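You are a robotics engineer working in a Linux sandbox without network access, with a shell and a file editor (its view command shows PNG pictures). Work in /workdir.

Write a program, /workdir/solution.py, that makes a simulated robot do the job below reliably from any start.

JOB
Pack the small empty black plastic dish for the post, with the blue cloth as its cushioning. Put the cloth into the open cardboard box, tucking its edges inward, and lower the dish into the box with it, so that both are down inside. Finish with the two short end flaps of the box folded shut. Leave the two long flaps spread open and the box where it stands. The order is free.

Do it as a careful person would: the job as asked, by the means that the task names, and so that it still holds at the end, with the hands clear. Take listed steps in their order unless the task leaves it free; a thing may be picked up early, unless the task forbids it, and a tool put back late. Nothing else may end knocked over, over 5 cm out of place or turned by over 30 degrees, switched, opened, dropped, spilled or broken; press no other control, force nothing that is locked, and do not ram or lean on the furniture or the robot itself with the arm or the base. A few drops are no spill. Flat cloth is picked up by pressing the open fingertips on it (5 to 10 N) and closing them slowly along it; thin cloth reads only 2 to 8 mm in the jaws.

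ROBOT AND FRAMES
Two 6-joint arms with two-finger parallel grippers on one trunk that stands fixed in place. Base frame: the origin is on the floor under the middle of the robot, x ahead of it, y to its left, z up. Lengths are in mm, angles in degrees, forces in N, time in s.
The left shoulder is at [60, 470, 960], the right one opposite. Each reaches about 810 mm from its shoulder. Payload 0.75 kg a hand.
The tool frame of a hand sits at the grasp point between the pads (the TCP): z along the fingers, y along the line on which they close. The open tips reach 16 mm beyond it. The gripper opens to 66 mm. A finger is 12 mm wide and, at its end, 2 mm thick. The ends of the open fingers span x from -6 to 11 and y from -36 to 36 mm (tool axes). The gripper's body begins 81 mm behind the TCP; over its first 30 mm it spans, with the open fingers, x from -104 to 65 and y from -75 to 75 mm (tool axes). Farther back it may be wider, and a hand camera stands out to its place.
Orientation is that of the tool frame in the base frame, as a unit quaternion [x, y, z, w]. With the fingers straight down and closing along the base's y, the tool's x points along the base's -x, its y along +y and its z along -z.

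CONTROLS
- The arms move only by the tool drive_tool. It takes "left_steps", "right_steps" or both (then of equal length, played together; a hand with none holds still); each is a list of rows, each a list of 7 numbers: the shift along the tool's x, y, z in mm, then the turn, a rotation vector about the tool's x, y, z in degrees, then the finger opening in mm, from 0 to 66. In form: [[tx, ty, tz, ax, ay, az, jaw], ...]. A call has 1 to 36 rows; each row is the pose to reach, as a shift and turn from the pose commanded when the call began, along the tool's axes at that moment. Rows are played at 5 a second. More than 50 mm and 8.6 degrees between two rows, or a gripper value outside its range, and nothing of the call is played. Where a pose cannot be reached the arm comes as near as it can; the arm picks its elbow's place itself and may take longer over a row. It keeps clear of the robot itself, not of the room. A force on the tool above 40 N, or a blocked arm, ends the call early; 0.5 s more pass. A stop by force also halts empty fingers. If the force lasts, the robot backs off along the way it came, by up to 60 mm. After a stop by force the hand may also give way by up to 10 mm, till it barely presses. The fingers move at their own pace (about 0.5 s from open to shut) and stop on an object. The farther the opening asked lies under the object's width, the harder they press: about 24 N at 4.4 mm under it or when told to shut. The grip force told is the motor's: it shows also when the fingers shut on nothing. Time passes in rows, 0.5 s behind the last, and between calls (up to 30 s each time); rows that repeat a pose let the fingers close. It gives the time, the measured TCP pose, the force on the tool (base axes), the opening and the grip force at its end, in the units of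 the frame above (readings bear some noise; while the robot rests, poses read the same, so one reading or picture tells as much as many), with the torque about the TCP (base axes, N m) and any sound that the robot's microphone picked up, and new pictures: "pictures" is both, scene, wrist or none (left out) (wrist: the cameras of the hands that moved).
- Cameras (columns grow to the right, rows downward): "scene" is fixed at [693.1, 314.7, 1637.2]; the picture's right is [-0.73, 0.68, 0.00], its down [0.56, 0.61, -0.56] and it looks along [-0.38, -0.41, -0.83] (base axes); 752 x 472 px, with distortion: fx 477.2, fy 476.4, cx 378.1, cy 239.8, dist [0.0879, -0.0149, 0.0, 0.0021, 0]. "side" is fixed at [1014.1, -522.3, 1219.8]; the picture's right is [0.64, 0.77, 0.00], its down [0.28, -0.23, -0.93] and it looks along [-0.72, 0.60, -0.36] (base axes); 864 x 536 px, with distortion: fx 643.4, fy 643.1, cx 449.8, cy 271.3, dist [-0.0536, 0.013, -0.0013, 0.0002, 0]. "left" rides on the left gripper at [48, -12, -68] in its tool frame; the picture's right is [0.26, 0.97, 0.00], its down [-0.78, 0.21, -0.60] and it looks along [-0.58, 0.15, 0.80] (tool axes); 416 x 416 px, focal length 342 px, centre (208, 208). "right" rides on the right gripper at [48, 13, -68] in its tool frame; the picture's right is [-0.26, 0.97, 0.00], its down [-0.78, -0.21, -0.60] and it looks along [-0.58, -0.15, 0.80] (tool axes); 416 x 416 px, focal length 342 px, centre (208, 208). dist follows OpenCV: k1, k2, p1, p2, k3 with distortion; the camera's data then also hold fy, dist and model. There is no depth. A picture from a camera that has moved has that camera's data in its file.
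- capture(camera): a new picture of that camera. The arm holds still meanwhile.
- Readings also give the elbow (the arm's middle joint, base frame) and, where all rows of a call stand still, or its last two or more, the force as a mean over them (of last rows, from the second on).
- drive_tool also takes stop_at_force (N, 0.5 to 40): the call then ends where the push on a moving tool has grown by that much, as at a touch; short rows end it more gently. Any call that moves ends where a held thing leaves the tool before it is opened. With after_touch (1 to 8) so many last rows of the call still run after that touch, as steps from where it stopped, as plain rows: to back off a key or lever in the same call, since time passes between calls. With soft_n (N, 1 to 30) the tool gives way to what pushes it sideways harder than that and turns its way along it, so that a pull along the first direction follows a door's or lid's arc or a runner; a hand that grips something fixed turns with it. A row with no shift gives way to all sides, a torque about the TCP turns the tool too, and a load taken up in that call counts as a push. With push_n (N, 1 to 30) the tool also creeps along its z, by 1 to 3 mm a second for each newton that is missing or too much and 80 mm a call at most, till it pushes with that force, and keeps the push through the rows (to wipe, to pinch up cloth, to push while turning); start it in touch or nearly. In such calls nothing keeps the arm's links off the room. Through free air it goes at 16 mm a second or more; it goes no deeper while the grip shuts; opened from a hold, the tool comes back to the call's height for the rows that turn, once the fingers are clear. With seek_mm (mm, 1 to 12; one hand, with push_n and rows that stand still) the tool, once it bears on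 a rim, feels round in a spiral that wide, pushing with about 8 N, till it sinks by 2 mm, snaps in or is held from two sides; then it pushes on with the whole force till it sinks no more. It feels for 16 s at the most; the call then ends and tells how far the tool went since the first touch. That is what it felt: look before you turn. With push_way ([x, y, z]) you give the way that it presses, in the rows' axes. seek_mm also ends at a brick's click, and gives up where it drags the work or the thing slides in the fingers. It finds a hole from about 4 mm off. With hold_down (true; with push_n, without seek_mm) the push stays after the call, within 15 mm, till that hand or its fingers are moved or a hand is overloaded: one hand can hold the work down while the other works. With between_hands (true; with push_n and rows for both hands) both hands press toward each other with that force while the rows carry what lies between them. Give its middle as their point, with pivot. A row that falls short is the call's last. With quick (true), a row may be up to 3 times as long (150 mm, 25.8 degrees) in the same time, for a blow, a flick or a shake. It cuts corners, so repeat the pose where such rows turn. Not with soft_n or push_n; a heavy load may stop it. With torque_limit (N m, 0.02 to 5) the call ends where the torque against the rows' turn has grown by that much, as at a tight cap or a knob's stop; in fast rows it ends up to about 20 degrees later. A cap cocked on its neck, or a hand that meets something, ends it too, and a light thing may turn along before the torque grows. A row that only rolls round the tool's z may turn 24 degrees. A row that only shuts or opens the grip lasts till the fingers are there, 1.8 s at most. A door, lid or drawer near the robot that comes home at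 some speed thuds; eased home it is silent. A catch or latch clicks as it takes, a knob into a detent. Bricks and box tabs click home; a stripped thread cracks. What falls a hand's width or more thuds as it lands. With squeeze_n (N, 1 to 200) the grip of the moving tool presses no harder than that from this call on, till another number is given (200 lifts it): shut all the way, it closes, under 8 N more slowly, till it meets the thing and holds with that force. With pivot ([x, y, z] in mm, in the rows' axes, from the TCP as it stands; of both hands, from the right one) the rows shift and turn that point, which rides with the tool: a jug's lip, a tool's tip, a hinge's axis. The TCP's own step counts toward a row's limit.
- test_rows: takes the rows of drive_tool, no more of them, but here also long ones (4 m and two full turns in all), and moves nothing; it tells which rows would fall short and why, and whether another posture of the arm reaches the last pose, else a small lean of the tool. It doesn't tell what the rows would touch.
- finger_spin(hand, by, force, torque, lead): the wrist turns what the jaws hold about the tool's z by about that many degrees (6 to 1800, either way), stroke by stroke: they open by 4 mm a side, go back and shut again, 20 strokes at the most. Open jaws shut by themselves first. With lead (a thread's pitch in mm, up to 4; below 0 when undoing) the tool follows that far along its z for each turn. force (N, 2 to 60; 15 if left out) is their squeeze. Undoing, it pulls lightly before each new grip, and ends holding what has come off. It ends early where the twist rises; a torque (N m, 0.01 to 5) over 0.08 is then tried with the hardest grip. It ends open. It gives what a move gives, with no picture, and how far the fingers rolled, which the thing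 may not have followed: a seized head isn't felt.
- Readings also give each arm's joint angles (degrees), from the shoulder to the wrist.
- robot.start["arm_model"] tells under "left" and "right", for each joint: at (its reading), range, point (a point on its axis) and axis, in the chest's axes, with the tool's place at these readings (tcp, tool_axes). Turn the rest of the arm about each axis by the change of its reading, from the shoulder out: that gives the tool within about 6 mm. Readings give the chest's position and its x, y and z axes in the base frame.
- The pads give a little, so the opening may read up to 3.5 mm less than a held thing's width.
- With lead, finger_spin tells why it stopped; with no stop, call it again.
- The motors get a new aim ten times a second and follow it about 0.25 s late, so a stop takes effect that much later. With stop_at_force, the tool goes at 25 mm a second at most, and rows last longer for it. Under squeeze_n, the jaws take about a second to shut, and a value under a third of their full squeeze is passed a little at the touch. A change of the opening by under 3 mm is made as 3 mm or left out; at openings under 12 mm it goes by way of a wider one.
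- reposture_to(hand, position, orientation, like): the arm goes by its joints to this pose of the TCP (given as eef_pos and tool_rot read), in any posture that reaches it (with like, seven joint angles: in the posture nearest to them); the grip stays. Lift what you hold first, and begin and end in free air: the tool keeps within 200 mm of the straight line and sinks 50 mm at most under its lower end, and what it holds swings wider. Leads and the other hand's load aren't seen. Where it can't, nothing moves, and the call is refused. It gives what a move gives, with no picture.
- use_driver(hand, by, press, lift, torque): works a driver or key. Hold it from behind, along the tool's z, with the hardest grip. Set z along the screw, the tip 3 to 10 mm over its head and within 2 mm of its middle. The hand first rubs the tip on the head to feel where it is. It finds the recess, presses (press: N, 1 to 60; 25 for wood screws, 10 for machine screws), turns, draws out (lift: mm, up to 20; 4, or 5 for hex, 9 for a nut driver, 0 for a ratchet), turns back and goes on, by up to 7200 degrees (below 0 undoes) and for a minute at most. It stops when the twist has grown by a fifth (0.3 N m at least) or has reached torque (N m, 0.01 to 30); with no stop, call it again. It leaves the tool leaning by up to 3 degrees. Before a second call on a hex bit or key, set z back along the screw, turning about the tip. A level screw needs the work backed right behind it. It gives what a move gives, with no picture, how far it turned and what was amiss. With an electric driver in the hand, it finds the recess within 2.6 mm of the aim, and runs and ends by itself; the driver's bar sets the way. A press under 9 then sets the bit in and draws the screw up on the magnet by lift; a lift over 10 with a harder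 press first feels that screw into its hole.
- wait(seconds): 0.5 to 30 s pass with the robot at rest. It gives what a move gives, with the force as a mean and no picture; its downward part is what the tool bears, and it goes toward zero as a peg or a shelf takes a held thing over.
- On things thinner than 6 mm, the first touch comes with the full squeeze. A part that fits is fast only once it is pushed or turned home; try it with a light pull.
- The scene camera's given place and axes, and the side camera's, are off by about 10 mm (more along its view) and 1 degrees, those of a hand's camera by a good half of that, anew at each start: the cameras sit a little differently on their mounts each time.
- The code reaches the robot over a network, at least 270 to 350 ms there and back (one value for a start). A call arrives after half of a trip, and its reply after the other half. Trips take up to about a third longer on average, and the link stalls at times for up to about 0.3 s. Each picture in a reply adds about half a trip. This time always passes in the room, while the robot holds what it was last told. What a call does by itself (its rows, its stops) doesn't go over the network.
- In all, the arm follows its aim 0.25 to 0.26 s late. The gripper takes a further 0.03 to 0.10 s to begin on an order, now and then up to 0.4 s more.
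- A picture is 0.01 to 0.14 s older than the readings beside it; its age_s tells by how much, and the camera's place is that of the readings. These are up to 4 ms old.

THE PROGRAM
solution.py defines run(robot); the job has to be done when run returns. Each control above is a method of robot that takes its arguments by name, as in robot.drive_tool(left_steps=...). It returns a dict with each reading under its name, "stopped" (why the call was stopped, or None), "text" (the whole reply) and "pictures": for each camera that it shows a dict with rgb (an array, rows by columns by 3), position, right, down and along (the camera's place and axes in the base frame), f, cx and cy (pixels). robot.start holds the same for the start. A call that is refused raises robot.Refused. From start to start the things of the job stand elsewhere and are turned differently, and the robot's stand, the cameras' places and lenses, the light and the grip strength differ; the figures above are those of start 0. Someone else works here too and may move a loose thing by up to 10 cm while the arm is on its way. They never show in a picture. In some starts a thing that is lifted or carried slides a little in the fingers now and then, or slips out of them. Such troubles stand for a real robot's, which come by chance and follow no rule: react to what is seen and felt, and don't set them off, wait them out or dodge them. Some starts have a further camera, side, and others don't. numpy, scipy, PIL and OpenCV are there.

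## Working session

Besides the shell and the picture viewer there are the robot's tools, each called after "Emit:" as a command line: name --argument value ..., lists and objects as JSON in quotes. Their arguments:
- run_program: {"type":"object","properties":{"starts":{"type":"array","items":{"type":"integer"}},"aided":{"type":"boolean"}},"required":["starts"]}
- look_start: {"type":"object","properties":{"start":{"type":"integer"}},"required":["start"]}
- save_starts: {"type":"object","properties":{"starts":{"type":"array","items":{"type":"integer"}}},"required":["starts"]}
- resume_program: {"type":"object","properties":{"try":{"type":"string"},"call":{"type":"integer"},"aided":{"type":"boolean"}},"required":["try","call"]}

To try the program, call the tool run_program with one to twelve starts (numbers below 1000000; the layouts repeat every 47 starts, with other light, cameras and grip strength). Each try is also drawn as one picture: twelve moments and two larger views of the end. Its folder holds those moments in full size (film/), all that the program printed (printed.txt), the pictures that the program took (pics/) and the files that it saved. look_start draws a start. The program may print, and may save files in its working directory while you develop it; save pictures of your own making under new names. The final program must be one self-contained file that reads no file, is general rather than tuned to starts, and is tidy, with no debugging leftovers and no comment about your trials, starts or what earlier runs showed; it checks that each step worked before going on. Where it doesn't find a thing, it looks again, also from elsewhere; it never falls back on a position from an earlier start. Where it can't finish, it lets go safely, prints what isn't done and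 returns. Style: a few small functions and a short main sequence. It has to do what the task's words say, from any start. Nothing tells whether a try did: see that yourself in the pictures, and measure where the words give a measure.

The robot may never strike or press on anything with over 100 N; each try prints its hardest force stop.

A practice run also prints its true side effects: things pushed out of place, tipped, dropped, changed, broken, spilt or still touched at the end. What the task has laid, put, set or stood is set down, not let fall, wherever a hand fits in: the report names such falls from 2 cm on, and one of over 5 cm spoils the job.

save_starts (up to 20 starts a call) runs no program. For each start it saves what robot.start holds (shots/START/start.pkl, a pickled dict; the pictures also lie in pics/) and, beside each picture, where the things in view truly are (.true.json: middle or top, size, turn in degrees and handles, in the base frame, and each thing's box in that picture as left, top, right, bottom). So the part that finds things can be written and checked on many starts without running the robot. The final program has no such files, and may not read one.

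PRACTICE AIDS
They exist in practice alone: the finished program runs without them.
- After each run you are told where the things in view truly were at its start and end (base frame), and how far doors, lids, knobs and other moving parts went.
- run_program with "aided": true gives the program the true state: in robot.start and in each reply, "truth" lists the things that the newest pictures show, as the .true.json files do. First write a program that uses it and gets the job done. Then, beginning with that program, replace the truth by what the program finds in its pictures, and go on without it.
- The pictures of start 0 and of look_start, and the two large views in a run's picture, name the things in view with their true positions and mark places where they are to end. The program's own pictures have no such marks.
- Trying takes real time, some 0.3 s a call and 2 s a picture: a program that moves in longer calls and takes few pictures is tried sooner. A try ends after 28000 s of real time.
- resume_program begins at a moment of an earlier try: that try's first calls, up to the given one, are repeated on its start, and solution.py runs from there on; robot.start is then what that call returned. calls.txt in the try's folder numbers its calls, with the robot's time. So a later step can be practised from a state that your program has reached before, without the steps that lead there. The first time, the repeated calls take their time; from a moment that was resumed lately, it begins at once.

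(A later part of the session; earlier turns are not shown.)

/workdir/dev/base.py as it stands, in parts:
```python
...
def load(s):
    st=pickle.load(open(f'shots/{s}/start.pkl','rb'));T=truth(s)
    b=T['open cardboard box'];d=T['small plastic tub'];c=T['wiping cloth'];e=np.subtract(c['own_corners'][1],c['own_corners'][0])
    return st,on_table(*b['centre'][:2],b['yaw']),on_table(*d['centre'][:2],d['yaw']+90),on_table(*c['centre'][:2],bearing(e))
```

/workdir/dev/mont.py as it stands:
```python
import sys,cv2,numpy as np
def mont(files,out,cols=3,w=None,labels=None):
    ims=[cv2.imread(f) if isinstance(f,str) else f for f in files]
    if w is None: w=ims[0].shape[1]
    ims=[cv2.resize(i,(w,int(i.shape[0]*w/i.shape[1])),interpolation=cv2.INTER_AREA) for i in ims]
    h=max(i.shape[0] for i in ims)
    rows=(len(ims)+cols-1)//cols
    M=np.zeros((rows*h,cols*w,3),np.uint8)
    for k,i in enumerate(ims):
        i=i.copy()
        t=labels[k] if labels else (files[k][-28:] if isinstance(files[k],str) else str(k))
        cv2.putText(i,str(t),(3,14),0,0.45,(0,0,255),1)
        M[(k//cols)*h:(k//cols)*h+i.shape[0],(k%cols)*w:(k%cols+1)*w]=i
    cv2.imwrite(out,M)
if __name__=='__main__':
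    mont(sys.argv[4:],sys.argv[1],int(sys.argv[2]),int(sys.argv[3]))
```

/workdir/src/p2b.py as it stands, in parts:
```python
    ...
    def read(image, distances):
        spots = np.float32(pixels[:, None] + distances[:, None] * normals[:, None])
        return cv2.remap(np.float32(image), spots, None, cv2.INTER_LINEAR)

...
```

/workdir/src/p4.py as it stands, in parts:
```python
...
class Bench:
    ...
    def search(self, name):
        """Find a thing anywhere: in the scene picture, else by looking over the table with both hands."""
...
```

```bash
cd /workdir; for s in 1 12 14; do echo == $s; grep -v '^$' runs/012_start$s/printed.txt | grep -v TRUE | cut -c1-230 | sed -n '1,20p' | grep -v 'travel<park'; done
```

```text
== 1
{'dir': 0, 'x0': -40, 'path': [(-100, 5), (-50, -25), (40, 185), (88, 125), (80, 72)], 'at': 105, 'ridge': 0, 'face': 0}
   match 001_scene 9x4 score=0.75 at=[360. -12.] yaw=-89
   match 002_scene 1x4 score=0.85 at=[618. -30.] yaw=3
#4 r travel<look_at t=9/14 at=[ 287.  -81. 1073.] err=[ 1.4  1.8 -0.1] F=[-10. -17. -10.] jaw=66.0/0.1 
   match 005_right 9x4 score=0.77 at=[351.8 -10.2] yaw=94
   fit 005_right at=[361.5  -8.2] yaw=-85.0 error=[ 1.8  0.6 -2.1] share=0.97 [-30, -30]
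#6 r travel<look_at t=13/21 at=[ 441. -129. 1076.] err=[-0.2  0.4 -0.6] F=[-18. -17. -12.] jaw=66.0/0.1 
   match 007_right 1x4 score=0.84 at=[618. -18.] yaw=97
   plan cost 14.6 right {'pinch': '[ 595. -138.  776.] 40', 'laid': '[368. -88. 833.] 4'}
#8 r travel<pack_x t=21/35 at=[ 595. -138.  844.] err=[-1.4 -2.1 -1.1] F=[-26. -11.   3.] jaw=66.0/0.0 
#10 r move<pinch_cloth t=23/39 at=[ 595. -138.  782.] err=[0.6 0.3 0.3] F=[-6. -3.  5.] jaw=66.0/0.0 
   TEXT ['right hand out of reach, approached as far as the arm can: row 5 (row 5: joint 2 at its end (1 is at the shoulder); short by 0.0 mm and 0.0 degrees)', "right joints allow a turn about the tool's z of: [80.0, 0.0]"]
#11 r pinch_cloth<pack_x t=25/56 at=[ 595. -138.  782.] err=[ 3.3  2.4 -2.4] F=[14.  4. 10.] jaw=65.5/0.0 
#12 r travel<lay_x t=33/74 at=[ 358.   32. 1169.] err=[ 7.3  4.5 -5.8] F=[2. 3. 7.] jaw=0.0/15.2 
#14 r move<lay_x t=38/82 at=[ 353.   91. 1053.] err=[-3.5 -4.2 -8.4] F=[-3. -7.  1.] jaw=0.0/15.3 
#16 r move<lay_x t=44/89 at=[368. -88. 831.] err=[-5.1 -5.8 -1.3] F=[2. 3. 6.] jaw=0.0/15.0 
#18 r grip<lay_x t=46/92 at=[368. -88. 831.] err=[-5.5 -5.9 -3.9] F=[4. 3. 5.] jaw=20.0/0.0 
#20 r move<lay_x t=48/96 at=[368. -88. 941.] err=[-2.6 -0.5 -1.9] F=[ 0. -0. -8.] jaw=20.0/0.0 
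#22 r travel<look_at t=54/104 at=[ 289.  -77. 1071.] err=[ 1.7 -0.3 -2.3] F=[ 2.  1. -8.] jaw=66.0/0.1 
== 12
{'dir': 0, 'x0': -40, 'path': [(-100, 5), (-50, -25), (40, 185), (88, 125), (80, 72)], 'at': 105, 'ridge': 0, 'face': 180}
   match 001_scene 9x4 score=0.82 at=[426.3  81. ] yaw=103
   match 002_scene 1x4 score=0.84 at=[684. 126.] yaw=3
#4 l travel<look_at t=9/14 at=[ 343.  136. 1073.] err=[ 0.6  1.6 -2.4] F=[-12.  15.  -9.] jaw=66.0/0.0 
   match 005_left 9x4 score=0.77 at=[405.6  57.8] yaw=103
   fit 005_left at=[410.3  66.7] yaw=103.3 error=[ 3.   2.6 -0.8] share=0.96 [-30, -30]
#6 l travel<look_at t=13/20 at=[ 493.  195. 1075.] err=[ 1.  -3.3 -1.5] F=[-12.   5.  -4.] jaw=66.0/0.0 
   match 007_left 1x4 score=0.81 at=[684. 117.] yaw=3
   plan cost 12.2 left {'pinch': '[645. 232. 775.] 44', 'laid': '[392. 145. 833.] 4'}
#8 l travel<pack_x t=20/33 at=[645. 232. 842.] err=[-2.8  0.6 -1.7] F=[-30.   6.   4.] jaw=66.0/0.1 
#10 l move<pinch_cloth t=22/38 at=[645. 232. 780.] err=[ 2.5 -1.1  6.5] F=[-30.   6.  11.] jaw=65.8/0.1 
   TEXT ['left hand out of reach, approached as far as the arm can: row 6 (row 6: joint 2 at its end (1 is at the shoulder); short by 0.0 mm and 0.0 degrees)', "left joints allow a turn about the tool's z of: [80.0, 0.0]"]
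#11 l pinch_cloth<pack_x t=24/56 at=[645. 232. 780.] err=[ 4.7 -2.2  5.6] F=[-11.   3.  11.] jaw=65.8/0.2 
#12 l travel<lay_x t=32/74 at=[ 420.   28. 1165.] err=[92.6 74.8 15. ] F=[13. -7.  4.] jaw=0.0/25.2 
#14 l travel<lay_x t=37/82 at=[ 420.   28. 1165.] err=[ 8.5 -2.3 -7.6] F=[-17.  21. -18.] jaw=0.0/25.0 
#16 l move<lay_x t=42/89 at=[ 433.  -31. 1049.] err=[-3.9  2.2 -6.2] F=[-8. 13. -3.] jaw=0.0/25.2 
#18 l move<lay_x t=48/96 at=[392. 145. 830.] err=[-2.5  0.2  0.2] F=[ 4. -2.  4.] jaw=0.0/24.6 
#20 l grip<lay_x t=50/99 at=[392. 145. 830.] err=[-3.4 -0.  -1.4] F=[ 5. -4.  5.] jaw=20.0/0.1 
#22 l move<lay_x t=52/103 at=[392. 145. 940.] err=[-1.6 -1.5 -0.9] F=[-1.  2. -9.] jaw=20.0/0.1 
== 14
{'dir': 0, 'x0': -40, 'path': [(-100, 5), (-50, -25), (40, 185), (88, 125), (80, 72)], 'at': 85, 'ridge': 90, 'face': 180}
   match 001_scene 9x4 score=0.84 at=[483.   38.7] yaw=63
   match 002_scene 1x4 score=0.85 at=[735.  72.] yaw=3
#4 l travel<look_at t=9/15 at=[ 393.   97. 1069.] err=[ 1.3  0.6 -2.5] F=[-5.  8. -2.] jaw=66.0/0.1 
   match 005_left 9x4 score=0.76 at=[461.3  38.3] yaw=63
   fit 005_left at=[468.6  38.2] yaw=61.5 error=[-0.   0.5 -1.6] share=0.96 [86, -32]
#6 l travel<look_at t=13/21 at=[ 518.  162. 1055.] err=[-0.4  0.5  0.1] F=[-10.   6.  -2.] jaw=66.0/0.0 
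   match 007_left 1x4 score=0.81 at=[732.  72.] yaw=3
   plan cost 58.5 left {'pinch': '[688. 158. 776.] 39', 'laid': '[430. -32. 833.] 14'}
#8 l travel<pack_x t=19/29 at=[688. 158. 846.] err=[-3.1 -0.9 -5.4] F=[-2.  2.  4.] jaw=66.0/0.1 
#10 l move<pinch_cloth t=21/33 at=[688. 158. 784.] err=[ 0.7  2.2 -2.1] F=[-26.  16.   8.] jaw=66.0/0.0 
   TEXT ['left hand out of reach, approached as far as the arm can: row 11 (row 11: joint 2 at its end (1 is at the shoulder); short by 0.0 mm and 0.0 degrees)', "left joints allow a turn about the tool's z of: [10.0, -120.0]"]
#11 l pinch_cloth<pack_x t=25/66 at=[688. 158. 784.] err=[ 7.4 -0.9 -3.4] F=[10. -8. 10.] jaw=61.2/0.1 
#12 l travel<lay_x t=32/84 at=[ 488.   73. 1152.] err=[ 5.3  0.5 -1.6] F=[-12.  10.  -8.] jaw=0.0/26.2 
#14 l move<lay_x t=37/91 at=[ 516.  126. 1036.] err=[ 1.4 -0.9  2.1] F=[ 1. -1.  4.] jaw=0.0/25.3 
#16 l move<lay_x t=42/97 at=[430. -32. 833.] err=[-2.9  3.3 -4.9] F=[ 5. -8.  5.] jaw=0.0/26.1 
#18 l grip<lay_x t=45/101 at=[430. -32. 833.] err=[-4.   3.3 -6.4] F=[ 3. -3.  1.] jaw=20.0/0.1 
#20 l move<lay_x t=47/104 at=[430. -32. 943.] err=[-0.2 -0.1 -2.3] F=[ 2. -4. -7.] jaw=20.0/0.1 
#22 l travel<look_at t=50/108 at=[ 380.   99. 1069.] err=[ 1.  -1.8 -3.6] F=[  9. -10.   1.] jaw=65.7/0.0 
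```

```bash
cd /workdir; for s in 6 13; do echo == $s; grep -v '^$' runs/012_start$s/printed.txt | awk '/fold_flap/&&!f{f=1; print p3; print p2; print p1} {p3=p2;p2=p1;p1=$0} f' | grep -v match | cut -c1-175 | head -34; done
```

```text
== 6
   fit 052_right at=[406.1 -42.6] yaw=23.1 error=[4.  0.3 2.2] share=0.94 [-10, -30]
      TRUE box [413.0, -55.0, 804.0] -159.0 0 flaps [-30.2, -30.1, -80.0, -80.0] ('dish', [419.0, -42.0, 805.0], '[-10.3 -10.   44. ]', -1.0, 18, [766.0, 844.0]) ('cloth', '[4
   plan cost 1.1 right {'astride': '[304. -90. 879.] 8', 'turned': '[334. -77. 871.] 41'}
#53 r travel<fold_flap t=123/485 at=[304. -90. 929.] err=[-1.8 -3.4 -0.5] F=[2. 2. 6.] jaw=60.1/0.0 
#54 r move<fold_flap t=125/487 at=[304. -90. 875.] err=[ 0.9  0.4 -0.3] F=[2. 2. 6.] jaw=60.1/0.1 
#55 r move<fold_flap t=127/494 at=[315. -86. 875.] err=[0.1 3.9 1.5] F=[-10. -12.   0.] jaw=1.8/26.2 
#56 r move<fold_flap t=130/514 at=[334. -77. 867.] err=[ 2.1  2.3 -0.4] F=[-20. -19.   0.] jaw=1.8/26.5 
#57 r grip<fold_flap t=132/519 at=[334. -77. 867.] err=[ 2.4  2.4 -0.4] F=[ 0. -1. -0.] jaw=20.0/0.0 
#58 r move<fold_flap t=133/521 at=[365. -64. 916.] err=[ 1.1  1.6 -2.6] F=[ 1.  1. -7.] jaw=20.0/0.1 
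#59 r move<fold_flap t=135/523 at=[333. -78. 934.] err=[ 0.3  1.4 -1.9] F=[13. 15.  0.] jaw=0.0/20.3 
#60 r move<fold_flap t=138/528 at=[346. -72. 858.] err=[1.  3.4 6.4] F=[-6. -6. 11.] jaw=0.0/20.4 
#61 r move<fold_flap t=139/532 at=[346. -72. 929.] err=[ 1.5  3.4 -1.2] F=[-1.  0. -8.] jaw=0.0/20.9 
#62 r travel<look_at t=144/536 at=[ 327. -104. 1069.] err=[ 2.1  2.1 -0.6] F=[ 3.  5. -3.] jaw=66.0/0.1 
   fit 063_right at=[411.6 -36.8] yaw=24.2 error=[1.9 0.9 1.9] share=0.92 [86, -30]
      TRUE box [418.0, -51.0, 804.0] -158.0 0 flaps [-30.3, 90.0, -80.0, -80.0] ('dish', [425.0, -38.0, 805.0], '[-11.4  -9.4  44. ]', -2.0, 18, [766.0, 844.0]) ('cloth', '[46
   plan cost 1.6 right {'astride': '[506.   0. 881.] 22', 'turned': '[486.  -9. 871.] 43'}
#64 r travel<look_at t=147/541 at=[ 332.  -98. 1071.] err=[-0.4 -0.2  1.5] F=[-12. -17. -11.] jaw=66.0/0.1 
   fit 065_right at=[411.8 -36.5] yaw=24.1 error=[2.3 1.  1.8] share=0.90 [86, -30]
      TRUE box [418.0, -51.0, 804.0] -158.0 0 flaps [-30.3, 90.0, -80.0, -80.0] ('dish', [425.0, -38.0, 805.0], '[-11.4  -9.4  44. ]', -2.0, 18, [766.0, 844.0]) ('cloth', '[46
   plan cost 1.6 right {'astride': '[507.   1. 881.] 22', 'turned': '[487.  -8. 871.] 43'}
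#66 r travel<fold_flap t=153/548 at=[490.  -7. 929.] err=[-2.8 -3.8 -5.2] F=[3. 3. 6.] jaw=60.1/0.0 
#67 r move<fold_flap t=155/553 at=[507.   1. 879.] err=[-0.2  1.   3.6] F=[-18. -19.   1.] jaw=60.1/0.8 
#68 r move<fold_flap t=157/573 at=[496.  -4. 875.] err=[1.6 0.7 3. ] F=[22. 22. -1.] jaw=0.0/20.5 
#69 r move<fold_flap t=159/576 at=[487.  -8. 868.] err=[0.4 1.3 4.4] F=[13. 16. -6.] jaw=0.0/20.3 
#70 r grip<fold_flap t=160/581 at=[487.  -8. 868.] err=[0.9 1.3 7.8] F=[11. 11. -7.] jaw=20.0/0.1 
#71 r move<fold_flap t=162/583 at=[455. -23. 916.] err=[1.7 1.9 4.7] F=[12. 14. -5.] jaw=20.0/0.0 
#72 r move<fold_flap t=164/585 at=[483. -10. 935.] err=[2.3 2.8 2.3] F=[-20. -20.  -4.] jaw=0.0/20.1 
#73 r move<fold_flap t=166/593 at=[470. -16. 859.] err=[3.5 2.1 6.4] F=[13. 12.  8.] jaw=0.0/20.0 
#74 r move<fold_flap t=168/604 at=[470. -16. 930.] err=[0.2 1.9 4.4] F=[ 1.  0. -8.] jaw=0.0/19.7 
#75 r travel<look_at t=172/610 at=[ 333.  -97. 1070.] err=[2.4 1.6 0.7] F=[ 1.  0. -8.] jaw=65.5/0.1 
   fit 076_right at=[367.2 -61.8] yaw=25.2 error=[3.1 0.6 1.2] share=0.96 [92, 82]
      TRUE box [369.0, -73.0, 804.0] -157.0 0 flaps [-80.0, 90.0, -80.0, -80.0] ('dish', [398.0, -49.0, 800.0], '[-36.1 -10.8  39. ]', -2.0, 15, [766.0, 834.0]) ('cloth', '[44
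== 13
   fit 052_right at=[400.4 -51.7] yaw=24.0 error=[-1.4 -3.  -2. ] share=0.91 [-10, -30]
      TRUE box [402.0, -40.0, 804.0] -153.0 0 flaps [-30.5, -80.0, -80.0, -80.0] ('dish', [379.0, -55.0, 819.0], '[27.3  2.9 58. ]', -4.0, 22, [774.0, 863.0]) ('cloth', '[37.2
   plan cost 0.9 right {'astride': '[298. -99. 879.] 3', 'turned': '[328. -86. 871.] 41'}
#53 r travel<fold_flap t=127/457 at=[298. -99. 934.] err=[-1.4 -1.4 -2.2] F=[0. 1. 5.] jaw=60.0/0.0 
#54 r move<fold_flap t=129/459 at=[298. -99. 880.] err=[-0.  -0.3  1.8] F=[2. 3. 5.] jaw=60.0/0.0 
#55 r move<fold_flap t=131/461 at=[309. -94. 880.] err=[2.5 2.6 1.9] F=[ -8. -11.  -0.] jaw=0.0/17.9 
#56 r move<fold_flap t=134/464 at=[328. -86. 872.] err=[2.7 1.1 0.1] F=[-18. -20.   0.] jaw=0.0/18.6 
#57 r grip<fold_flap t=135/471 at=[328. -86. 872.] err=[ 2.7  1.9 -0.2] F=[-19. -19.   0.] jaw=20.1/0.0 
#58 r move<fold_flap t=137/473 at=[360. -72. 921.] err=[ 1.7  0.1 -0.8] F=[ 2.  3. -6.] jaw=20.1/0.0 
#59 r move<fold_flap t=139/475 at=[327. -86. 939.] err=[ 0.6  0.1 -0.1] F=[12. 13. -1.] jaw=0.0/18.7 
#60 r move<fold_flap t=142/481 at=[340. -81. 863.] err=[1.5 1.2 2.6] F=[1. 2. 4.] jaw=0.0/19.1 
#61 r move<fold_flap t=143/491 at=[340. -81. 934.] err=[2.4 2.  1.3] F=[ 1.  1. -7.] jaw=0.0/18.9 
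#62 r travel<look_at t=148/496 at=[ 321. -113. 1074.] err=[1.5 1.3 1.1] F=[ 1.  2. -8.] jaw=65.7/0.1 
   fit 063_right at=[399.7 -49.3] yaw=23.7 error=[-2.  -2.5 -1.7] share=0.88 [-8, -30]
      TRUE box [402.0, -40.0, 804.0] -153.0 0 flaps [-30.5, -80.0, -80.0, -80.0] ('dish', [389.0, -46.0, 816.0], '[14.3 -0.6 55. ]', -3.0, 19, [775.0, 857.0]) ('cloth', '[37.2
   plan cost 1.0 right {'astride': '[496. -11. 881.] 17', 'turned': '[474. -21. 871.] 42'}
#64 r travel<look_at t=151/501 at=[ 321. -110. 1075.] err=[-0.3 -0.8  0.2] F=[-10. -14.  -8.] jaw=65.7/0.0 
   fit 065_right at=[398.9 -48.9] yaw=23.7 error=[-2.3 -2.3 -1.5] share=0.87 [-8, -30]
      TRUE box [402.0, -40.0, 804.0] -153.0 0 flaps [-30.5, -80.0, -80.0, -80.0] ('dish', [389.0, -46.0, 816.0], '[14.3 -0.6 55. ]', -3.0, 19, [775.0, 857.0]) ('cloth', '[37.2
   plan cost 1.0 right {'astride': '[496. -11. 881.] 17', 'turned': '[473. -20. 871.] 42'}
#66 r travel<fold_flap t=157/507 at=[482. -17. 935.] err=[-2.  -2.4 -3.7] F=[0. 0. 5.] jaw=59.7/0.1 
#67 r move<fold_flap t=158/509 at=[496. -11. 883.] err=[2.  1.  2.2] F=[-14. -14.   1.] jaw=59.7/0.1 
#68 r move<fold_flap t=161/512 at=[485. -15. 880.] err=[0.5 0.  2. ] F=[21. 21. -1.] jaw=0.0/18.9 
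#69 r move<fold_flap t=163/514 at=[473. -20. 873.] err=[0.9 0.3 3.9] F=[12. 15. -5.] jaw=0.0/19.1 
#70 r grip<fold_flap t=164/515 at=[473. -20. 873.] err=[ 0.3 -0.2  3.6] F=[12. 14. -6.] jaw=20.1/0.2 
#71 r move<fold_flap t=166/517 at=[441. -35. 921.] err=[1.5 0.8 4.7] F=[10. 12. -4.] jaw=20.1/0.1 
#72 r move<fold_flap t=168/519 at=[471. -22. 940.] err=[1.8 1.3 2. ] F=[-17. -17.  -3.] jaw=0.0/20.0 
#73 r move<fold_flap t=171/522 at=[458. -27. 864.] err=[ 0.5 -1.3  1.2] F=[ 4.  3. -1.] jaw=0.0/20.0 
#74 r move<fold_flap t=172/524 at=[458. -27. 935.] err=[2.2 1.3 5.2] F=[ 0.  1. -7.] jaw=0.0/18.9 
#75 r travel<look_at t=176/528 at=[ 320. -110. 1075.] err=[ 0.8 -0.4 -0.1] F=[11. 16.  5.] jaw=66.1/0.0 
   fit 076_right at=[400.  -50.5] yaw=23.9 error=[-2.2 -2.7 -1.8] share=0.88 [-10, -58]
      TRUE box [402.0, -40.0, 804.0] -153.0 0 flaps [-54.3, -80.0, -80.0, -80.0] ('dish', [389.0, -46.0, 816.0], '[14.3 -0.6 55. ]', -3.0, 19, [775.0, 857.0]) ('cloth', '[37.2
```

```bash
cd /workdir; for s in 8 14 11; do echo == $s; grep -v '^$' runs/012_start$s/printed.txt | awk '/fold_flap/&&!f{f=1; print p2; print p1} {p3=p2;p2=p1;p1=$0} f' | grep -E 'TRUE|plan|STOP|TEXT|stopped|force' | cut -c1-150 | head -24; done; echo; grep -v '^$' runs/012_start13/printed.txt | grep -E '^#|TRUE' | cut -c1-110 | sed -n '6,40p'
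```

```text
== 8
      TRUE box [354.0, -31.0, 804.0] 50.0 0 flaps [-30.1, -30.1, -80.0, -80.0] ('dish', [375.0, -13.0, 805.0], '[27.3 -4.5 44. ]', 6.0, 15, [772.0, 83
   plan cost 1.0 left {'astride': '[421.  68. 879.] 5', 'turned': '[402.  41. 871.] 42'}
      TRUE box [364.0, -21.0, 804.0] 51.0 0 flaps [-30.2, 90.0, -80.0, -80.0] ('dish', [392.0, 4.0, 804.0], '[37. -6. 43.]', 0.0, 15, [769.0, 839.0]) 
   plan cost 1.4 left {'astride': '[ 296. -104.  880.] 14', 'turned': '[313. -79. 870.] 43'}
      TRUE box [364.0, -21.0, 804.0] 51.0 0 flaps [-30.2, 90.0, -80.0, -80.0] ('dish', [392.0, 4.0, 804.0], '[37. -6. 43.]', 0.0, 15, [769.0, 839.0]) 
   plan cost 1.4 left {'astride': '[ 297. -104.  880.] 14', 'turned': '[314. -79. 870.] 43'}
   TEXT ["left joints allow a turn about the tool's z of: [180.0, -160.0]", 'stopped in row 6 (left hand): the held thing left the tool; the commanded
#70 l move<fold_flap t=166/659 at=[314. -79. 879.] err=[-1.9 -7.5  7. ] F=[ 1. -0.  0.] jaw=0.0/24.8 STOP stopped in row 6 (left hand): the held thing
      TRUE box [412.0, 40.0, 804.0] 51.0 0 flaps [-69.3, 90.0, -80.0, -80.0] ('dish', [442.0, 64.0, 803.0], '[37.5 -8.2 42. ]', 0.0, 15, [767.0, 839.0
== 14
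      TRUE box [464.0, 27.0, 804.0] 61.0 0 flaps [-30.1, -47.4, -80.0, -80.0] ('dish', [460.0, 20.0, 786.0], '[-8.1  0.1 25. ]', -1.0, 0, [767.0, 805.
   plan cost 1.7 left {'astride': '[396. -67. 879.] 17', 'turned': '[411. -42. 870.] 44'}
      TRUE box [461.0, 18.0, 804.0] 60.0 0 flaps [90.0, -47.5, -80.0, -80.0] ('dish', [459.0, 17.0, 786.0], '[-1.9  1.2 25. ]', -1.0, 0, [767.0, 805.0
   plan cost 1.2 left {'astride': '[510. 114. 879.] 10', 'turned': '[492.  86. 871.] 42'}
      TRUE box [461.0, 18.0, 804.0] 60.0 0 flaps [90.0, -47.5, -80.0, -80.0] ('dish', [459.0, 17.0, 786.0], '[-1.9  1.2 25. ]', -1.0, 0, [767.0, 805.0
   plan cost 1.2 left {'astride': '[510. 115. 879.] 10', 'turned': '[493.  86. 871.] 42'}
      TRUE box [453.0, -6.0, 804.0] 60.0 0 flaps [90.0, -80.0, -80.0, -80.0] ('dish', [453.0, -2.0, 786.0], '[ 3.5  2.  25. ]', -1.0, 0, [767.0, 805.0
== 11
      TRUE box [375.0, -23.0, 804.0] -131.0 0 flaps [-37.5, -30.1, -80.0, -80.0] ('dish', [374.0, -13.0, 808.0], '[-6.9 -7.3 47. ]', -1.0, 1, [788.0, 
   plan cost 1.0 left {'astride': '[ 298. -101.  878.] 20', 'turned': '[320. -75. 869.] 47'}
      TRUE box [381.0, -19.0, 804.0] -129.0 0 flaps [-37.5, 76.4, -80.0, -80.0] ('dish', [381.0, -8.0, 808.0], '[-8.5 -6.9 47. ]', -1.0, 1, [788.0, 82
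   plan cost 1.1 left {'astride': '[454.  61. 879.] 10', 'turned': '[434.  35. 871.] 42'}
   TEXT ["left joints allow a turn about the tool's z of: [140.0, -210.0]", 'stops so far: 1, the hardest at 40 N', 'stopped in row 10 (left hand): th
#65 l travel<look_at t=156/664 at=[ 311.   45. 1078.] err=[-11.7 -35.8 -22.4] F=[ 12. -29.  18.] jaw=65.6/0.0 STOP stopped in row 10 (left hand): the 
      TRUE box [381.0, -19.0, 804.0] -129.0 0 flaps [-37.5, 76.4, -80.0, -80.0] ('dish', [381.0, -8.0, 808.0], '[-8.5 -6.9 47. ]', -1.0, 1, [788.0, 82
   plan cost 1.1 left {'astride': '[454.  69. 879.] 8', 'turned': '[434.  43. 871.] 42'}
   TEXT ["left joints allow a turn about the tool's z of: [140.0, -210.0]", 'stops so far: 2, the hardest at 40 N', 'stopped in row 2 (left hand): the
#67 l travel<fold_flap t=159/669 at=[454.  69. 942.] err=[-152.7  -59.8  112. ] F=[ 2. -6.  4.] jaw=65.6/0.0 STOP stopped in row 2 (left hand): the fo
   TEXT ["left joints allow a turn about the tool's z of: [140.0, -210.0]", 'stops so far: 3, the hardest at 40 N', 'stopped in row 2 (left hand): the
#68 l move<fold_flap t=160/670 at=[454.  69. 888.] err=[-148.6  -58.4  162.2] F=[  5. -10.   7.] jaw=59.5/0.1 STOP stopped in row 2 (left hand): the f
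   TEXT ["left joints allow a turn about the tool's z of: [140.0, -210.0]", 'stops so far: 4, the hardest at 40 N', 'stopped in row 2 (left hand): the
#69 l move<fold_flap t=162/671 at=[446.  60. 888.] err=[-140.8  -48.2  157.9] F=[-2.  5. -4.] jaw=59.5/0.1 STOP stopped in row 2 (left hand): the forc
   TEXT ["left joints allow a turn about the tool's z of: [140.0, -210.0]", 'stops so far: 5, the hardest at 40 N', 'stopped in row 2 (left hand): the
#70 l move<fold_flap t=163/672 at=[434.  43. 880.] err=[-123.4  -30.4  162.4] F=[ 1.  1. -2.] jaw=0.0/0.1 STOP stopped in row 2 (left hand): the force
   TEXT ['left hand out of reach, approached as far as the arm can: row 1 (row 1: joint 3, 5 at its end (1 is at the shoulder); short by 12.0 mm and 6
#72 l move<fold_flap t=166/675 at=[413.  15. 928.] err=[-101.2   -2.5  112.3] F=[ 10. -18.  12.] jaw=19.8/0.2 STOP stopped in row 2 (left hand): the f
   TEXT ["left joints allow a turn about the tool's z of: [140.0, -210.0]", 'stops so far: 7, the hardest at 40 N', 'stopped in row 2 (left hand): the
#73 l move<fold_flap t=167/676 at=[434.  44. 947.] err=[-121.7  -30.9   89.2] F=[ 1.  2. -2.] jaw=17.0/0.0 STOP stopped in row 2 (left hand): the forc
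   TEXT ["left joints allow a turn about the tool's z of: [140.0, -200.0]", 'stops so far: 8, the hardest at 40 N', 'stopped in row 2 (left hand): the
#74 l move<fold_flap t=168/677 at=[426.  33. 871.] err=[-110.5  -18.3  165.7] F=[  8. -16.  11.] jaw=0.0/0.1 STOP stopped in row 2 (left hand): the fo
   TEXT ["left joints allow a turn about the tool's z of: [140.0, -200.0]", 'stops so far: 9, the hardest at 40 N', 'stopped in row 2 (left hand): the
#75 l move<fold_flap t=169/678 at=[426.  33. 942.] err=[-108.6  -18.    89. ] F=[ 5. -7.  4.] jaw=0.0/0.1 STOP stopped in row 2 (left hand): the force

#10 r move<pinch_cloth t=23/36 at=[ 551. -284.  789.] err=[-0.1  0.9 -0. ] F=[3. 2. 4.] jaw=66.1/0.0 
#11 r pinch_cloth<pack_x t=30/89 at=[ 551. -284.  789.] err=[ 3.   1.9 -8.5] F=[-1. -1. 11.] jaw=4.6/25.0 
#12 r travel<lay_x t=36/149 at=[ 451.  -24. 1135.] err=[ 1.1  2.3 -3.3] F=[1. 2. 5.] jaw=4.2/25.3 
      TRUE box [419.0, -31.0, 804.0] -152.0 0 flaps [-30.0, -30.0, -80.0, -80.0] ('dish', [595.0, 116.0, 780.0
#14 r move<lay_x t=43/202 at=[ 505.    1. 1019.] err=[-0.5 -2.8 -0.1] F=[2. 1. 6.] jaw=4.2/25.0 
      TRUE box [419.0, -31.0, 804.0] -152.0 0 flaps [-30.0, -30.0, -80.0, -80.0] ('dish', [595.0, 116.0, 780.0
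#16 r move<lay_x t=49/267 at=[343. -76. 834.] err=[-2.9 -2.8  0.5] F=[3. 2. 4.] jaw=4.2/25.6 
      TRUE box [412.0, -35.0, 804.0] -153.0 0 flaps [-30.5, -80.0, -80.0, -80.0] ('dish', [595.0, 116.0, 780.0
#18 r grip<lay_x t=52/290 at=[343. -76. 834.] err=[-2.8 -3.1 -2. ] F=[2. 2. 5.] jaw=20.1/0.1 
      TRUE box [402.0, -40.0, 804.0] -153.0 0 flaps [-30.5, -80.0, -80.0, -80.0] ('dish', [595.0, 116.0, 780.0
#20 r move<lay_x t=54/310 at=[343. -76. 944.] err=[-0.1 -0.7 -3.7] F=[ 0.  1. -6.] jaw=20.1/0.1 
      TRUE box [402.0, -40.0, 804.0] -153.0 0 flaps [-30.5, -80.0, -80.0, -80.0] ('dish', [595.0, 116.0, 780.0
#22 r travel<look_at t=58/320 at=[ 335. -102. 1074.] err=[-1.9 -1.6 -2.8] F=[11. 13.  5.] jaw=66.1/0.0 
      TRUE box [402.0, -40.0, 804.0] -153.0 0 flaps [-30.5, -80.0, -80.0, -80.0] ('dish', [595.0, 116.0, 780.0
#25 r travel<park t=66/331 at=[ 280. -410. 1092.] err=[-0.7  0.6 -0.8] F=[9. 3. 5.] jaw=66.1/0.1 
#26 l travel<look_at t=69/335 at=[ 319.   32. 1065.] err=[ 0.  -1.4 -0.2] F=[-12.  22. -12.] jaw=66.1/0.1 
      TRUE box [402.0, -40.0, 804.0] -153.0 0 flaps [-30.5, -80.0, -80.0, -80.0] ('dish', [595.0, 116.0, 780.0
#28 l travel<look_at t=74/341 at=[523. 152. 961.] err=[-2.1  1.5 -0.8] F=[-21.  13.  -4.] jaw=66.1/0.0 
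      TRUE box [402.0, -40.0, 804.0] -153.0 0 flaps [-30.5, -80.0, -80.0, -80.0] ('dish', [595.0, 116.0, 780.0
#30 l travel<dish_x t=80/349 at=[620. 170. 854.] err=[ 0.5  0.4 -2.8] F=[ 3. -1.  6.] jaw=66.1/0.1 
#32 l move<dish_x t=82/353 at=[634. 149. 800.] err=[ 0.4 -0.4  1.9] F=[-24.  12.   3.] jaw=35.7/0.0 
#33 l grip<dish_x t=83/354 at=[634. 149. 800.] err=[ 1.3 -1.2  2.2] F=[-14.   8.   4.] jaw=2.3/25.1 
#34 l move<dish_x t=85/357 at=[634. 149. 850.] err=[ 2.6 -2.2  6.1] F=[ 7. -4. -7.] jaw=1.9/24.8 
#35 l travel<dish_x t=88/362 at=[440. -24. 965.] err=[ 1.  -1.1  2.9] F=[-19.  25.  -6.] jaw=1.9/25.1 
#37 l move<dish_x t=92/384 at=[440. -24. 835.] err=[0.2 2.5 4.4] F=[ 4. -4.  9.] jaw=3.0/25.0 
#38 l grip<dish_x t=93/396 at=[440. -24. 835.] err=[-0.7  3.8 -1.9] F=[ 3. -2.  5.] jaw=14.1/0.0 
#39 l move<dish_x t=96/400 at=[434. -14. 928.] err=[1.1 1.4 3.4] F=[-1. -1. -8.] jaw=14.1/0.1 
#40 l move<press_x t=97/401 at=[396. -39. 889.] err=[-1.8  3.2 -2.3] F=[ 2. -4.  6.] jaw=0.0/19.4 
      TRUE box [402.0, -40.0, 804.0] -153.0 0 flaps [-30.5, -80.0, -80.0, -80.0] ('dish', [378.0, -54.0, 821.0
#42 l move<press_x t=100/405 at=[396. -39. 829.] err=[-1.6  2.8 -1.1] F=[ 3. -4.  5.] jaw=0.0/19.4 
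      TRUE box [402.0, -40.0, 804.0] -153.0 0 flaps [-30.5, -80.0, -80.0, -80.0] ('dish', [378.0, -54.0, 821.0
#44 l press_x<dish_x t=104/421 at=[396. -39. 829.] err=[ -1.6   1.8 -22.7] F=[-1.  2. 11.] jaw=0.0/19.8 
      TRUE box [402.0, -40.0, 804.0] -153.0 0 flaps [-30.5, -80.0, -80.0, -80.0] ('dish', [377.0, -55.0, 813.0
#46 l move<press_x t=108/433 at=[396. -39. 889.] err=[ 0.5 -1.  -3.3] F=[-1. -0. -8.] jaw=0.0/19.5 
      TRUE box [402.0, -40.0, 804.0] -153.0 0 flaps [-30.5, -80.0, -80.0, -80.0] ('dish', [379.0, -55.0, 819.0
```

```bash
cd /workdir; ls runs/012_start6/film runs/012_start8/film runs/012_start14/film | tr '\n' ' '; python3 dev/mont.py dev/m1.png 3 600 $(ls runs/012_start6/film/* | tail -3) $(ls runs/012_start8/film/* | tail -4 | head -3)
```

```text
runs/012_start14/film: 00_0s.png 01_2s.png 02_25s.png 03_37s.png 04_47s.png 05_61s.png 06_79s.png 07_91s.png 08_106s.png 09_118s.png 10_143s.png 11_160s.png  runs/012_start6/film: 00_0s.png 01_2s.png 02_29s.png 03_41s.png 04_57s.png 05_71s.png 06_89s.png 07_102s.png 08_123s.png 09_138s.png 10_164s.png 11_173s.png  runs/012_start8/film: 00_0s.png 01_2s.png 02_31s.png 03_46s.png 04_58s.png 05_75s.png 06_88s.png 07_107s.png 08_124s.png 09_141s.png 10_169s.png 11_182s.png 
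```

View /workdir/dev/m1.png

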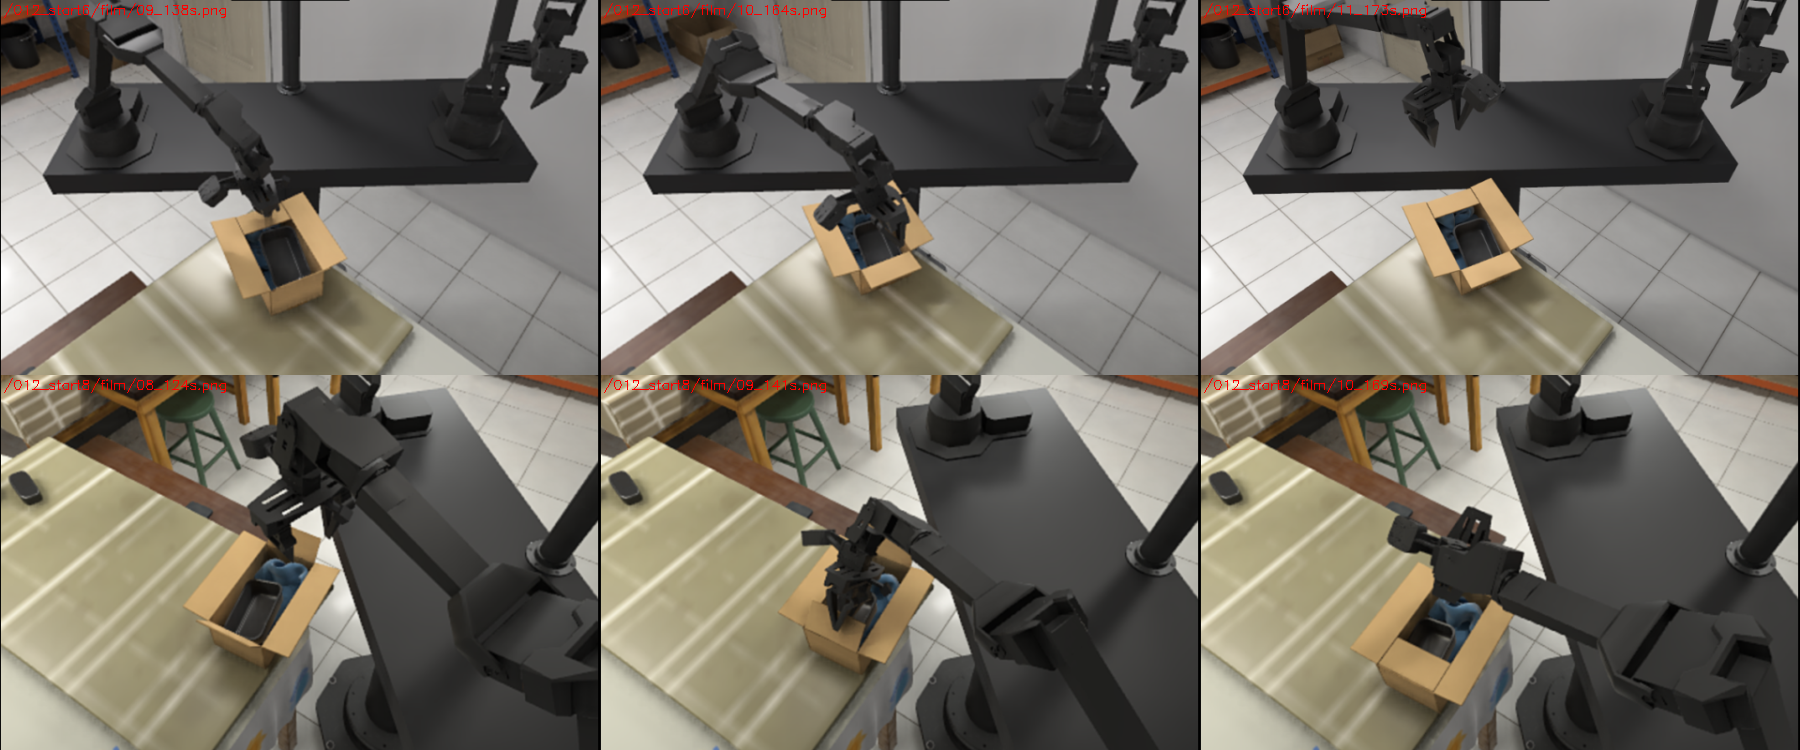

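```bash
cd /workdir; grep -v '^$' runs/012_start11/printed.txt | grep -E '^#6[2-9]|TEXT|^#7[0-2]' | cut -c1-520 | sed -n '2,16p' | sed -e "s/\"left joints allow[^\"]*\", //"; python3 - <<'E'
import pickle,numpy as np
np.set_printoptions(precision=1,suppress=True,linewidth=200)
L,J=pickle.load(open('runs/012_start11/log.pkl','rb'))
for j in J[-17:-8]: print(j[1][:2],'cmd',j[2],'read',j[3],'aim',j[4])
E
```

```text
   TEXT ["left joints allow a turn about the tool's z of: [190.0, -150.0]"]
#62 l move<fold_flap t=148/654 at=[328. -66. 933.] err=[-16.7 -25.9  48.6] F=[-5. 18. -9.] jaw=0.0/26.1 
#63 l travel<look_at t=150/658 at=[ 306.   49. 1073.] err=[ -16.7 -105.7  -22.7] F=[-2.  8. -0.] jaw=24.6/0.1 
   TEXT ['stops so far: 1, the hardest at 40 N', 'stopped in row 10 (left hand): the force on the tool passed its limit at 40 N (the readings are from after the stop); the commanded pose is now the measured one']
#65 l travel<look_at t=156/664 at=[ 311.   45. 1078.] err=[-11.7 -35.8 -22.4] F=[ 12. -29.  18.] jaw=65.6/0.0 STOP stopped in row 10 (left hand): the force on the tool passed its limit at 40 N (the readings are from after the stop); the commanded pose is now the measured one
   TEXT ['stops so far: 2, the hardest at 40 N', 'stopped in row 2 (left hand): the force on the tool passed its limit at 40 N (the readings are from after the stop); the commanded pose is now the measured one']
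#67 l travel<fold_flap t=159/669 at=[454.  69. 942.] err=[-152.7  -59.8  112. ] F=[ 2. -6.  4.] jaw=65.6/0.0 STOP stopped in row 2 (left hand): the force on the tool passed its limit at 40 N (the readings are from after the stop); the commanded pose is now the measured one
   TEXT ['stops so far: 3, the hardest at 40 N', 'stopped in row 2 (left hand): the force on the tool passed its limit at 40 N (the readings are from after the stop); the commanded pose is now the measured one']
#68 l move<fold_flap t=160/670 at=[454.  69. 888.] err=[-148.6  -58.4  162.2] F=[  5. -10.   7.] jaw=59.5/0.1 STOP stopped in row 2 (left hand): the force on the tool passed its limit at 40 N (the readings are from after the stop); the commanded pose is now the measured one
   TEXT ['stops so far: 4, the hardest at 40 N', 'stopped in row 2 (left hand): the force on the tool passed its limit at 40 N (the readings are from after the stop); the commanded pose is now the measured one']
#69 l move<fold_flap t=162/671 at=[446.  60. 888.] err=[-140.8  -48.2  157.9] F=[-2.  5. -4.] jaw=59.5/0.1 STOP stopped in row 2 (left hand): the force on the tool passed its limit at 40 N (the readings are from after the stop); the commanded pose is now the measured one
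   TEXT ['stops so far: 5, the hardest at 40 N', 'stopped in row 2 (left hand): the force on the tool passed its limit at 40 N (the readings are from after the stop); the commanded pose is now the measured one']
#70 l move<fold_flap t=163/672 at=[434.  43. 880.] err=[-123.4  -30.4  162.4] F=[ 1.  1. -2.] jaw=0.0/0.1 STOP stopped in row 2 (left hand): the force on the tool passed its limit at 40 N (the readings are from after the stop); the commanded pose is now the measured one
#71 l grip<fold_flap t=164/673 at=[ 310.   13. 1043.] err=[-0.4 -0.6  0.1] F=[ 15. -28.  18.] jaw=19.8/0.1 
   TEXT ['left hand out of reach, approached as far as the arm can: row 1 (row 1: joint 3, 5 at its end (1 is at the shoulder); short by 12.0 mm and 6.0 degrees)', 'stops so far: 6, the hardest at 40 N', 'stopped in row 2 (left hand): the force on the tool passed its limit at 40 N (the readings are from after the stop); the commanded pose is now the measured one']
['move', 'fold_flap'] cmd [ -50.4   48.5   69.   -51.3   45.  -165.6] read [-57.5  48.2  62.1 -26.7  45.9 174.3] aim [ -50.5   45.6   69.8  -51.3   45.  -165.6]
['move', 'fold_flap'] cmd [-69.2  37.1  39.9  14.4  68.9 149.2] read [-75.1  23.6  11.3  26.4  89.1 150.3] aim [-69.1  36.8  40.8  14.4  68.9 149.2]
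['move', 'fold_flap'] cmd [-67.7  35.1  52.2  15.8  55.9 146.7] read [-72.3  29.5  40.   27.5  69.9 143.6] aim [-67.8  34.9  52.   15.8  55.9 146.7]
['move', 'fold_flap'] cmd [-67.7  41.4  43.9  14.3  66.4 150. ] read [-74.3  29.3  20.8  26.8  84.3 149.3] aim [-67.8  38.5  44.8  14.3  66.4 150. ]
['travel', 'look_at'] cmd [-61.   52.7  34.5   3.3 104.2  -3.2] read [-74.6  29.9   6.6  24.7 103.4  99. ] aim [-61.1  50.3  35.4   3.3 104.2  -3.2]
['travel', 'look_at'] cmd [-60.5  48.5  30.1   3.1 106.1  -2.9] read [-67.3  31.9   6.6  14.4 118.5  34.1] aim [-60.6  48.3  31.    3.1 106.1  -2.9]
['travel', 'fold_flap'] cmd [-46.7  42.2  44.    3.7  78.2  -9.9] read [-67.3  31.8   6.6  14.6 118.5  34. ] aim [-46.8  40.3  43.8   3.7  78.2  -9.9]
['move', 'fold_flap'] cmd [-46.7  38.7  51.    3.8  69.3 -10.6] read [-66.8  31.3   6.6  14.6 118.5  33.4] aim [-46.8  38.4  50.8   3.8  69.3 -10.6]
['move', 'fold_flap'] cmd [-60.2  42.9  33.4   9.7  97.6  16.2] read [-66.8  30.8   6.6  14.8 118.8  33.6] aim [-48.1  37.9  49.9   4.   69.8 -11.8]
```

```bash
cd /workdir; cat > dev/sum.py <<'E'
import sys,re,glob
for d in sys.argv[1:]:
    L=[l for l in open(d+'/printed.txt').read().split('\n') if l.strip()]
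    print(d.split('/')[1], re.sub(r"'path': \[.*?\], ","",L[0])[:90])
    last='';prev=None;out=[]
    for l in L:
        if l.startswith('#'): last=l.split()[2]
        m=re.search(r"TRUE box \[([-\d.]+), ([-\d.]+).*flaps \[([-\d.]+), ([-\d.]+).*'dish', \[.*?\], '\[(.*?)\]', [-\d.]+, (\d+), \[([\d.]+), ([\d.]+)\]\) \('cloth', '\[(.*?)\]', ([\d.]+)",l)
        if m:
            g=m.groups(); dz=[round(float(v)) for v in g[4].split()]; c=[round(float(v)) for v in g[8].split()]
            if abs(dz[0])<100 and abs(dz[1])<50: s=f"d({dz[0]},{dz[1]}) top{float(g[7]):.0f} t{g[5]} c{float(g[9]):.0f}"
            elif c[2]<60 and abs(c[0])<100 and abs(c[1])<50: s=f"cloth({c[0]},{c[1]}) top{float(g[9]):.0f} fl{float(g[2]):.0f}/{float(g[3]):.0f}"
            else: continue
            if s!=prev: out.append(last[:5]+':'+s)
            prev=s
    print('    ',' | '.join(out))
E
python3 dev/sum.py runs/012_start{1,11,3,6,13,8,9,15,10,16}; grep -A1 -E 'travel<dish_x|grip<dish_x' runs/012_start3/printed.txt | cut -c1-200 | head -12; grep TRUE runs/012_start3/printed.txt | cut -c75-130 | uniq -c
```

```text
012_start1 {'dir': 0, 'x0': -40, 'at': 105, 'ridge': 0, 'face': 0}
     move<:d(-10,-4) top805 t0 c772 | trave:d(-9,-2) top805 t0 c772 | trave:d(-8,-4) top805 t0 c772
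012_start11 {'dir': 0, 'x0': -40, 'at': 105, 'ridge': 0, 'face': 0}
     move<:cloth(14,8) top847 fl-37/-30 | grip<:cloth(14,8) top852 fl-37/-30 | move<:cloth(14,8) top855 fl-37/-30 | move<:d(-6,-8) top830 t2 c852 | press:d(-6,-7) top821 t2 c852 | move<:d(-7,-7) top827 t1 c852 | trave:d(-8,-7) top827 t1 c847
012_start3 {'dir': 0, 'x0': -40, 'at': 105, 'ridge': 0, 'face': 180}
     move<:cloth(-32,2) top835 fl-30/-30 | grip<:cloth(-32,1) top835 fl-30/-30 | move<:cloth(-32,0) top838 fl-30/-30 | press:cloth(-31,-1) top835 fl-30/-30 | move<:cloth(-32,-1) top835 fl-30/-30 | trave:cloth(-29,-2) top836 fl-30/90 | trave:cloth(-28,-2) top837 fl90/90
012_start6 {'dir': 0, 'x0': -40, 'at': 85, 'ridge': 90, 'face': 0}
     move<:cloth(46,-1) top840 fl-30/-30 | grip<:cloth(46,-1) top842 fl-30/-30 | move<:cloth(45,-2) top850 fl-30/-30 | move<:d(-8,-12) top849 t21 c841 | press:d(-8,-11) top833 t13 c836 | move<:d(-10,-10) top844 t18 c840 | trave:d(-11,-9) top844 t18 c840 | trave:d(-36,-11) top834 t15 c843
012_start13 {'dir': 0, 'x0': -40, 'at': 85, 'ridge': 90, 'face': 0}
     move<:cloth(41,7) top885 fl-30/-80 | grip<:cloth(38,8) top884 fl-30/-80 | move<:cloth(37,5) top856 fl-30/-80 | move<:d(28,2) top867 t24 c824 | press:d(29,2) top857 t22 c821 | move<:d(27,3) top863 t22 c823 | trave:d(14,-1) top857 t19 c822
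012_start8 {'dir': 0, 'x0': -40, 'at': 85, 'ridge': 90, 'face': 180}
     move<:cloth(-40,-2) top842 fl-30/-30 | move<:cloth(-39,-3) top853 fl-30/-30 | move<:d(26,-7) top839 t15 c846 | press:d(24,-7) top825 t9 c846 | move<:d(27,-4) top838 t15 c846 | trave:d(37,-6) top839 t15 c845 | trave:d(38,-8) top839 t15 c844
012_start9 {'dir': 90, 'x0': -75, 'at': 85, 'ridge': 90, 'face': 180}
     move<:cloth(-6,16) top854 fl-30/-30 | grip<:cloth(-6,15) top853 fl-30/-30 | move<:cloth(-3,12) top851 fl-30/-30 | move<:d(18,-11) top861 t23 c817 | move<:d(16,-8) top844 t12 c808 | press:d(17,-10) top839 t13 c805 | move<:d(15,-12) top856 t22 c815 | trave:d(14,-11) top856 t23 c815 | trave:d(33,-11) top864 t23 c816
012_start15 {'dir': 90, 'x0': -75, 'at': 85, 'ridge': 90, 'face': 180}
     move<:cloth(11,-21) top841 fl-30/-30 | grip<:cloth(10,-20) top841 fl-30/-30 | move<:cloth(11,-15) top851 fl-30/-30 | move<:d(3,-3) top865 t18 c821 | move<:d(5,-4) top851 t10 c809 | press:d(6,-1) top843 t10 c805 | move<:d(6,2) top863 t18 c818 | trave:d(10,6) top864 t20 c820 | trave:d(22,13) top861 t21 c822
012_start10 {'dir': 90, 'x0': -75, 'at': 85, 'ridge': 90, 'face': 0}
     move<:cloth(-9,-14) top847 fl-30/-30 | grip<:cloth(-8,-12) top848 fl-30/-30 | move<:cloth(-8,-12) top851 fl-30/-30 | move<:d(-7,-13) top853 t13 c813 | move<:d(-6,-9) top853 t23 c809 | press:d(-6,-13) top848 t23 c809 | move<:d(-6,-11) top855 t18 c812 | trave:d(-6,-7) top849 t13 c811 | trave:d(-5,-6) top849 t12 c811
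012_start16 {'dir': 90, 'x0': -75, 'at': 85, 'ridge': 90, 'face': 0}
     move<:cloth(-1,18) top833 fl-30/-30 | grip<:cloth(-1,15) top835 fl-30/-30 | move<:cloth(-1,13) top840 fl-30/-30 | move<:d(16,-9) top858 t21 c821 | move<:d(16,-6) top852 t10 c820 | press:d(16,-8) top838 t9 c814 | move<:d(17,-10) top855 t18 c820 | trave:d(16,-12) top856 t21 c820 | trave:d(29,-12) top858 t21 c820
#32 l travel<dish_x t=85/454 at=[532. 110. 856.] err=[ 0.5  1.6 -0.8] F=[ 4. -4.  6.] jaw=66.1/0.0 
#34 l move<dish_x t=87/457 at=[539. 101. 797.] err=[ 1.5 -0.  -0.4] F=[-22.  18.   3.] jaw=36.1/0.0 
#35 l grip<dish_x t=89/459 at=[539. 101. 797.] err=[ 1.9 -0.8 -1.2] F=[-14.  11.   4.] jaw=0.0/24.5 
#36 l move<dish_x t=90/460 at=[539. 101. 847.] err=[ 2.  -2.4 -2. ] F=[ -2.   2. -10.] jaw=0.0/24.4 
#37 l travel<dish_x t=94/464 at=[378. -10. 959.] err=[ 0.9 -2.8 -1.2] F=[-18.  29.  -9.] jaw=0.0/24.4 
#39 l move<dish_x t=97/471 at=[378. -10. 829.] err=[-1.7  3.8 -3.5] F=[-15.  25.   2.] jaw=0.0/24.5 
#40 l grip<dish_x t=99/482 at=[378. -10. 829.] err=[-1.   2.9 -3.6] F=[-4.  6.  3.] jaw=14.0/0.1 
#41 l move<dish_x t=101/493 at=[378.  -9. 924.] err=[ 0.   0.5 -1.1] F=[-1.  4. -9.] jaw=14.0/0.1 
     10 80.0] ('dish', [569.0, 49.0, 780.0], '[ 51.5 169.4  19. 
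      6 80.0] ('dish', [611.0, -20.0, 780.0], '[128.5 144.8  19.
      2 0.0] ('dish', [611.0, -20.0, 780.0], '[132.2 139.6  19. 
      1 .0] ('dish', [611.0, -20.0, 780.0], '[117.  150.2  19. ]
```

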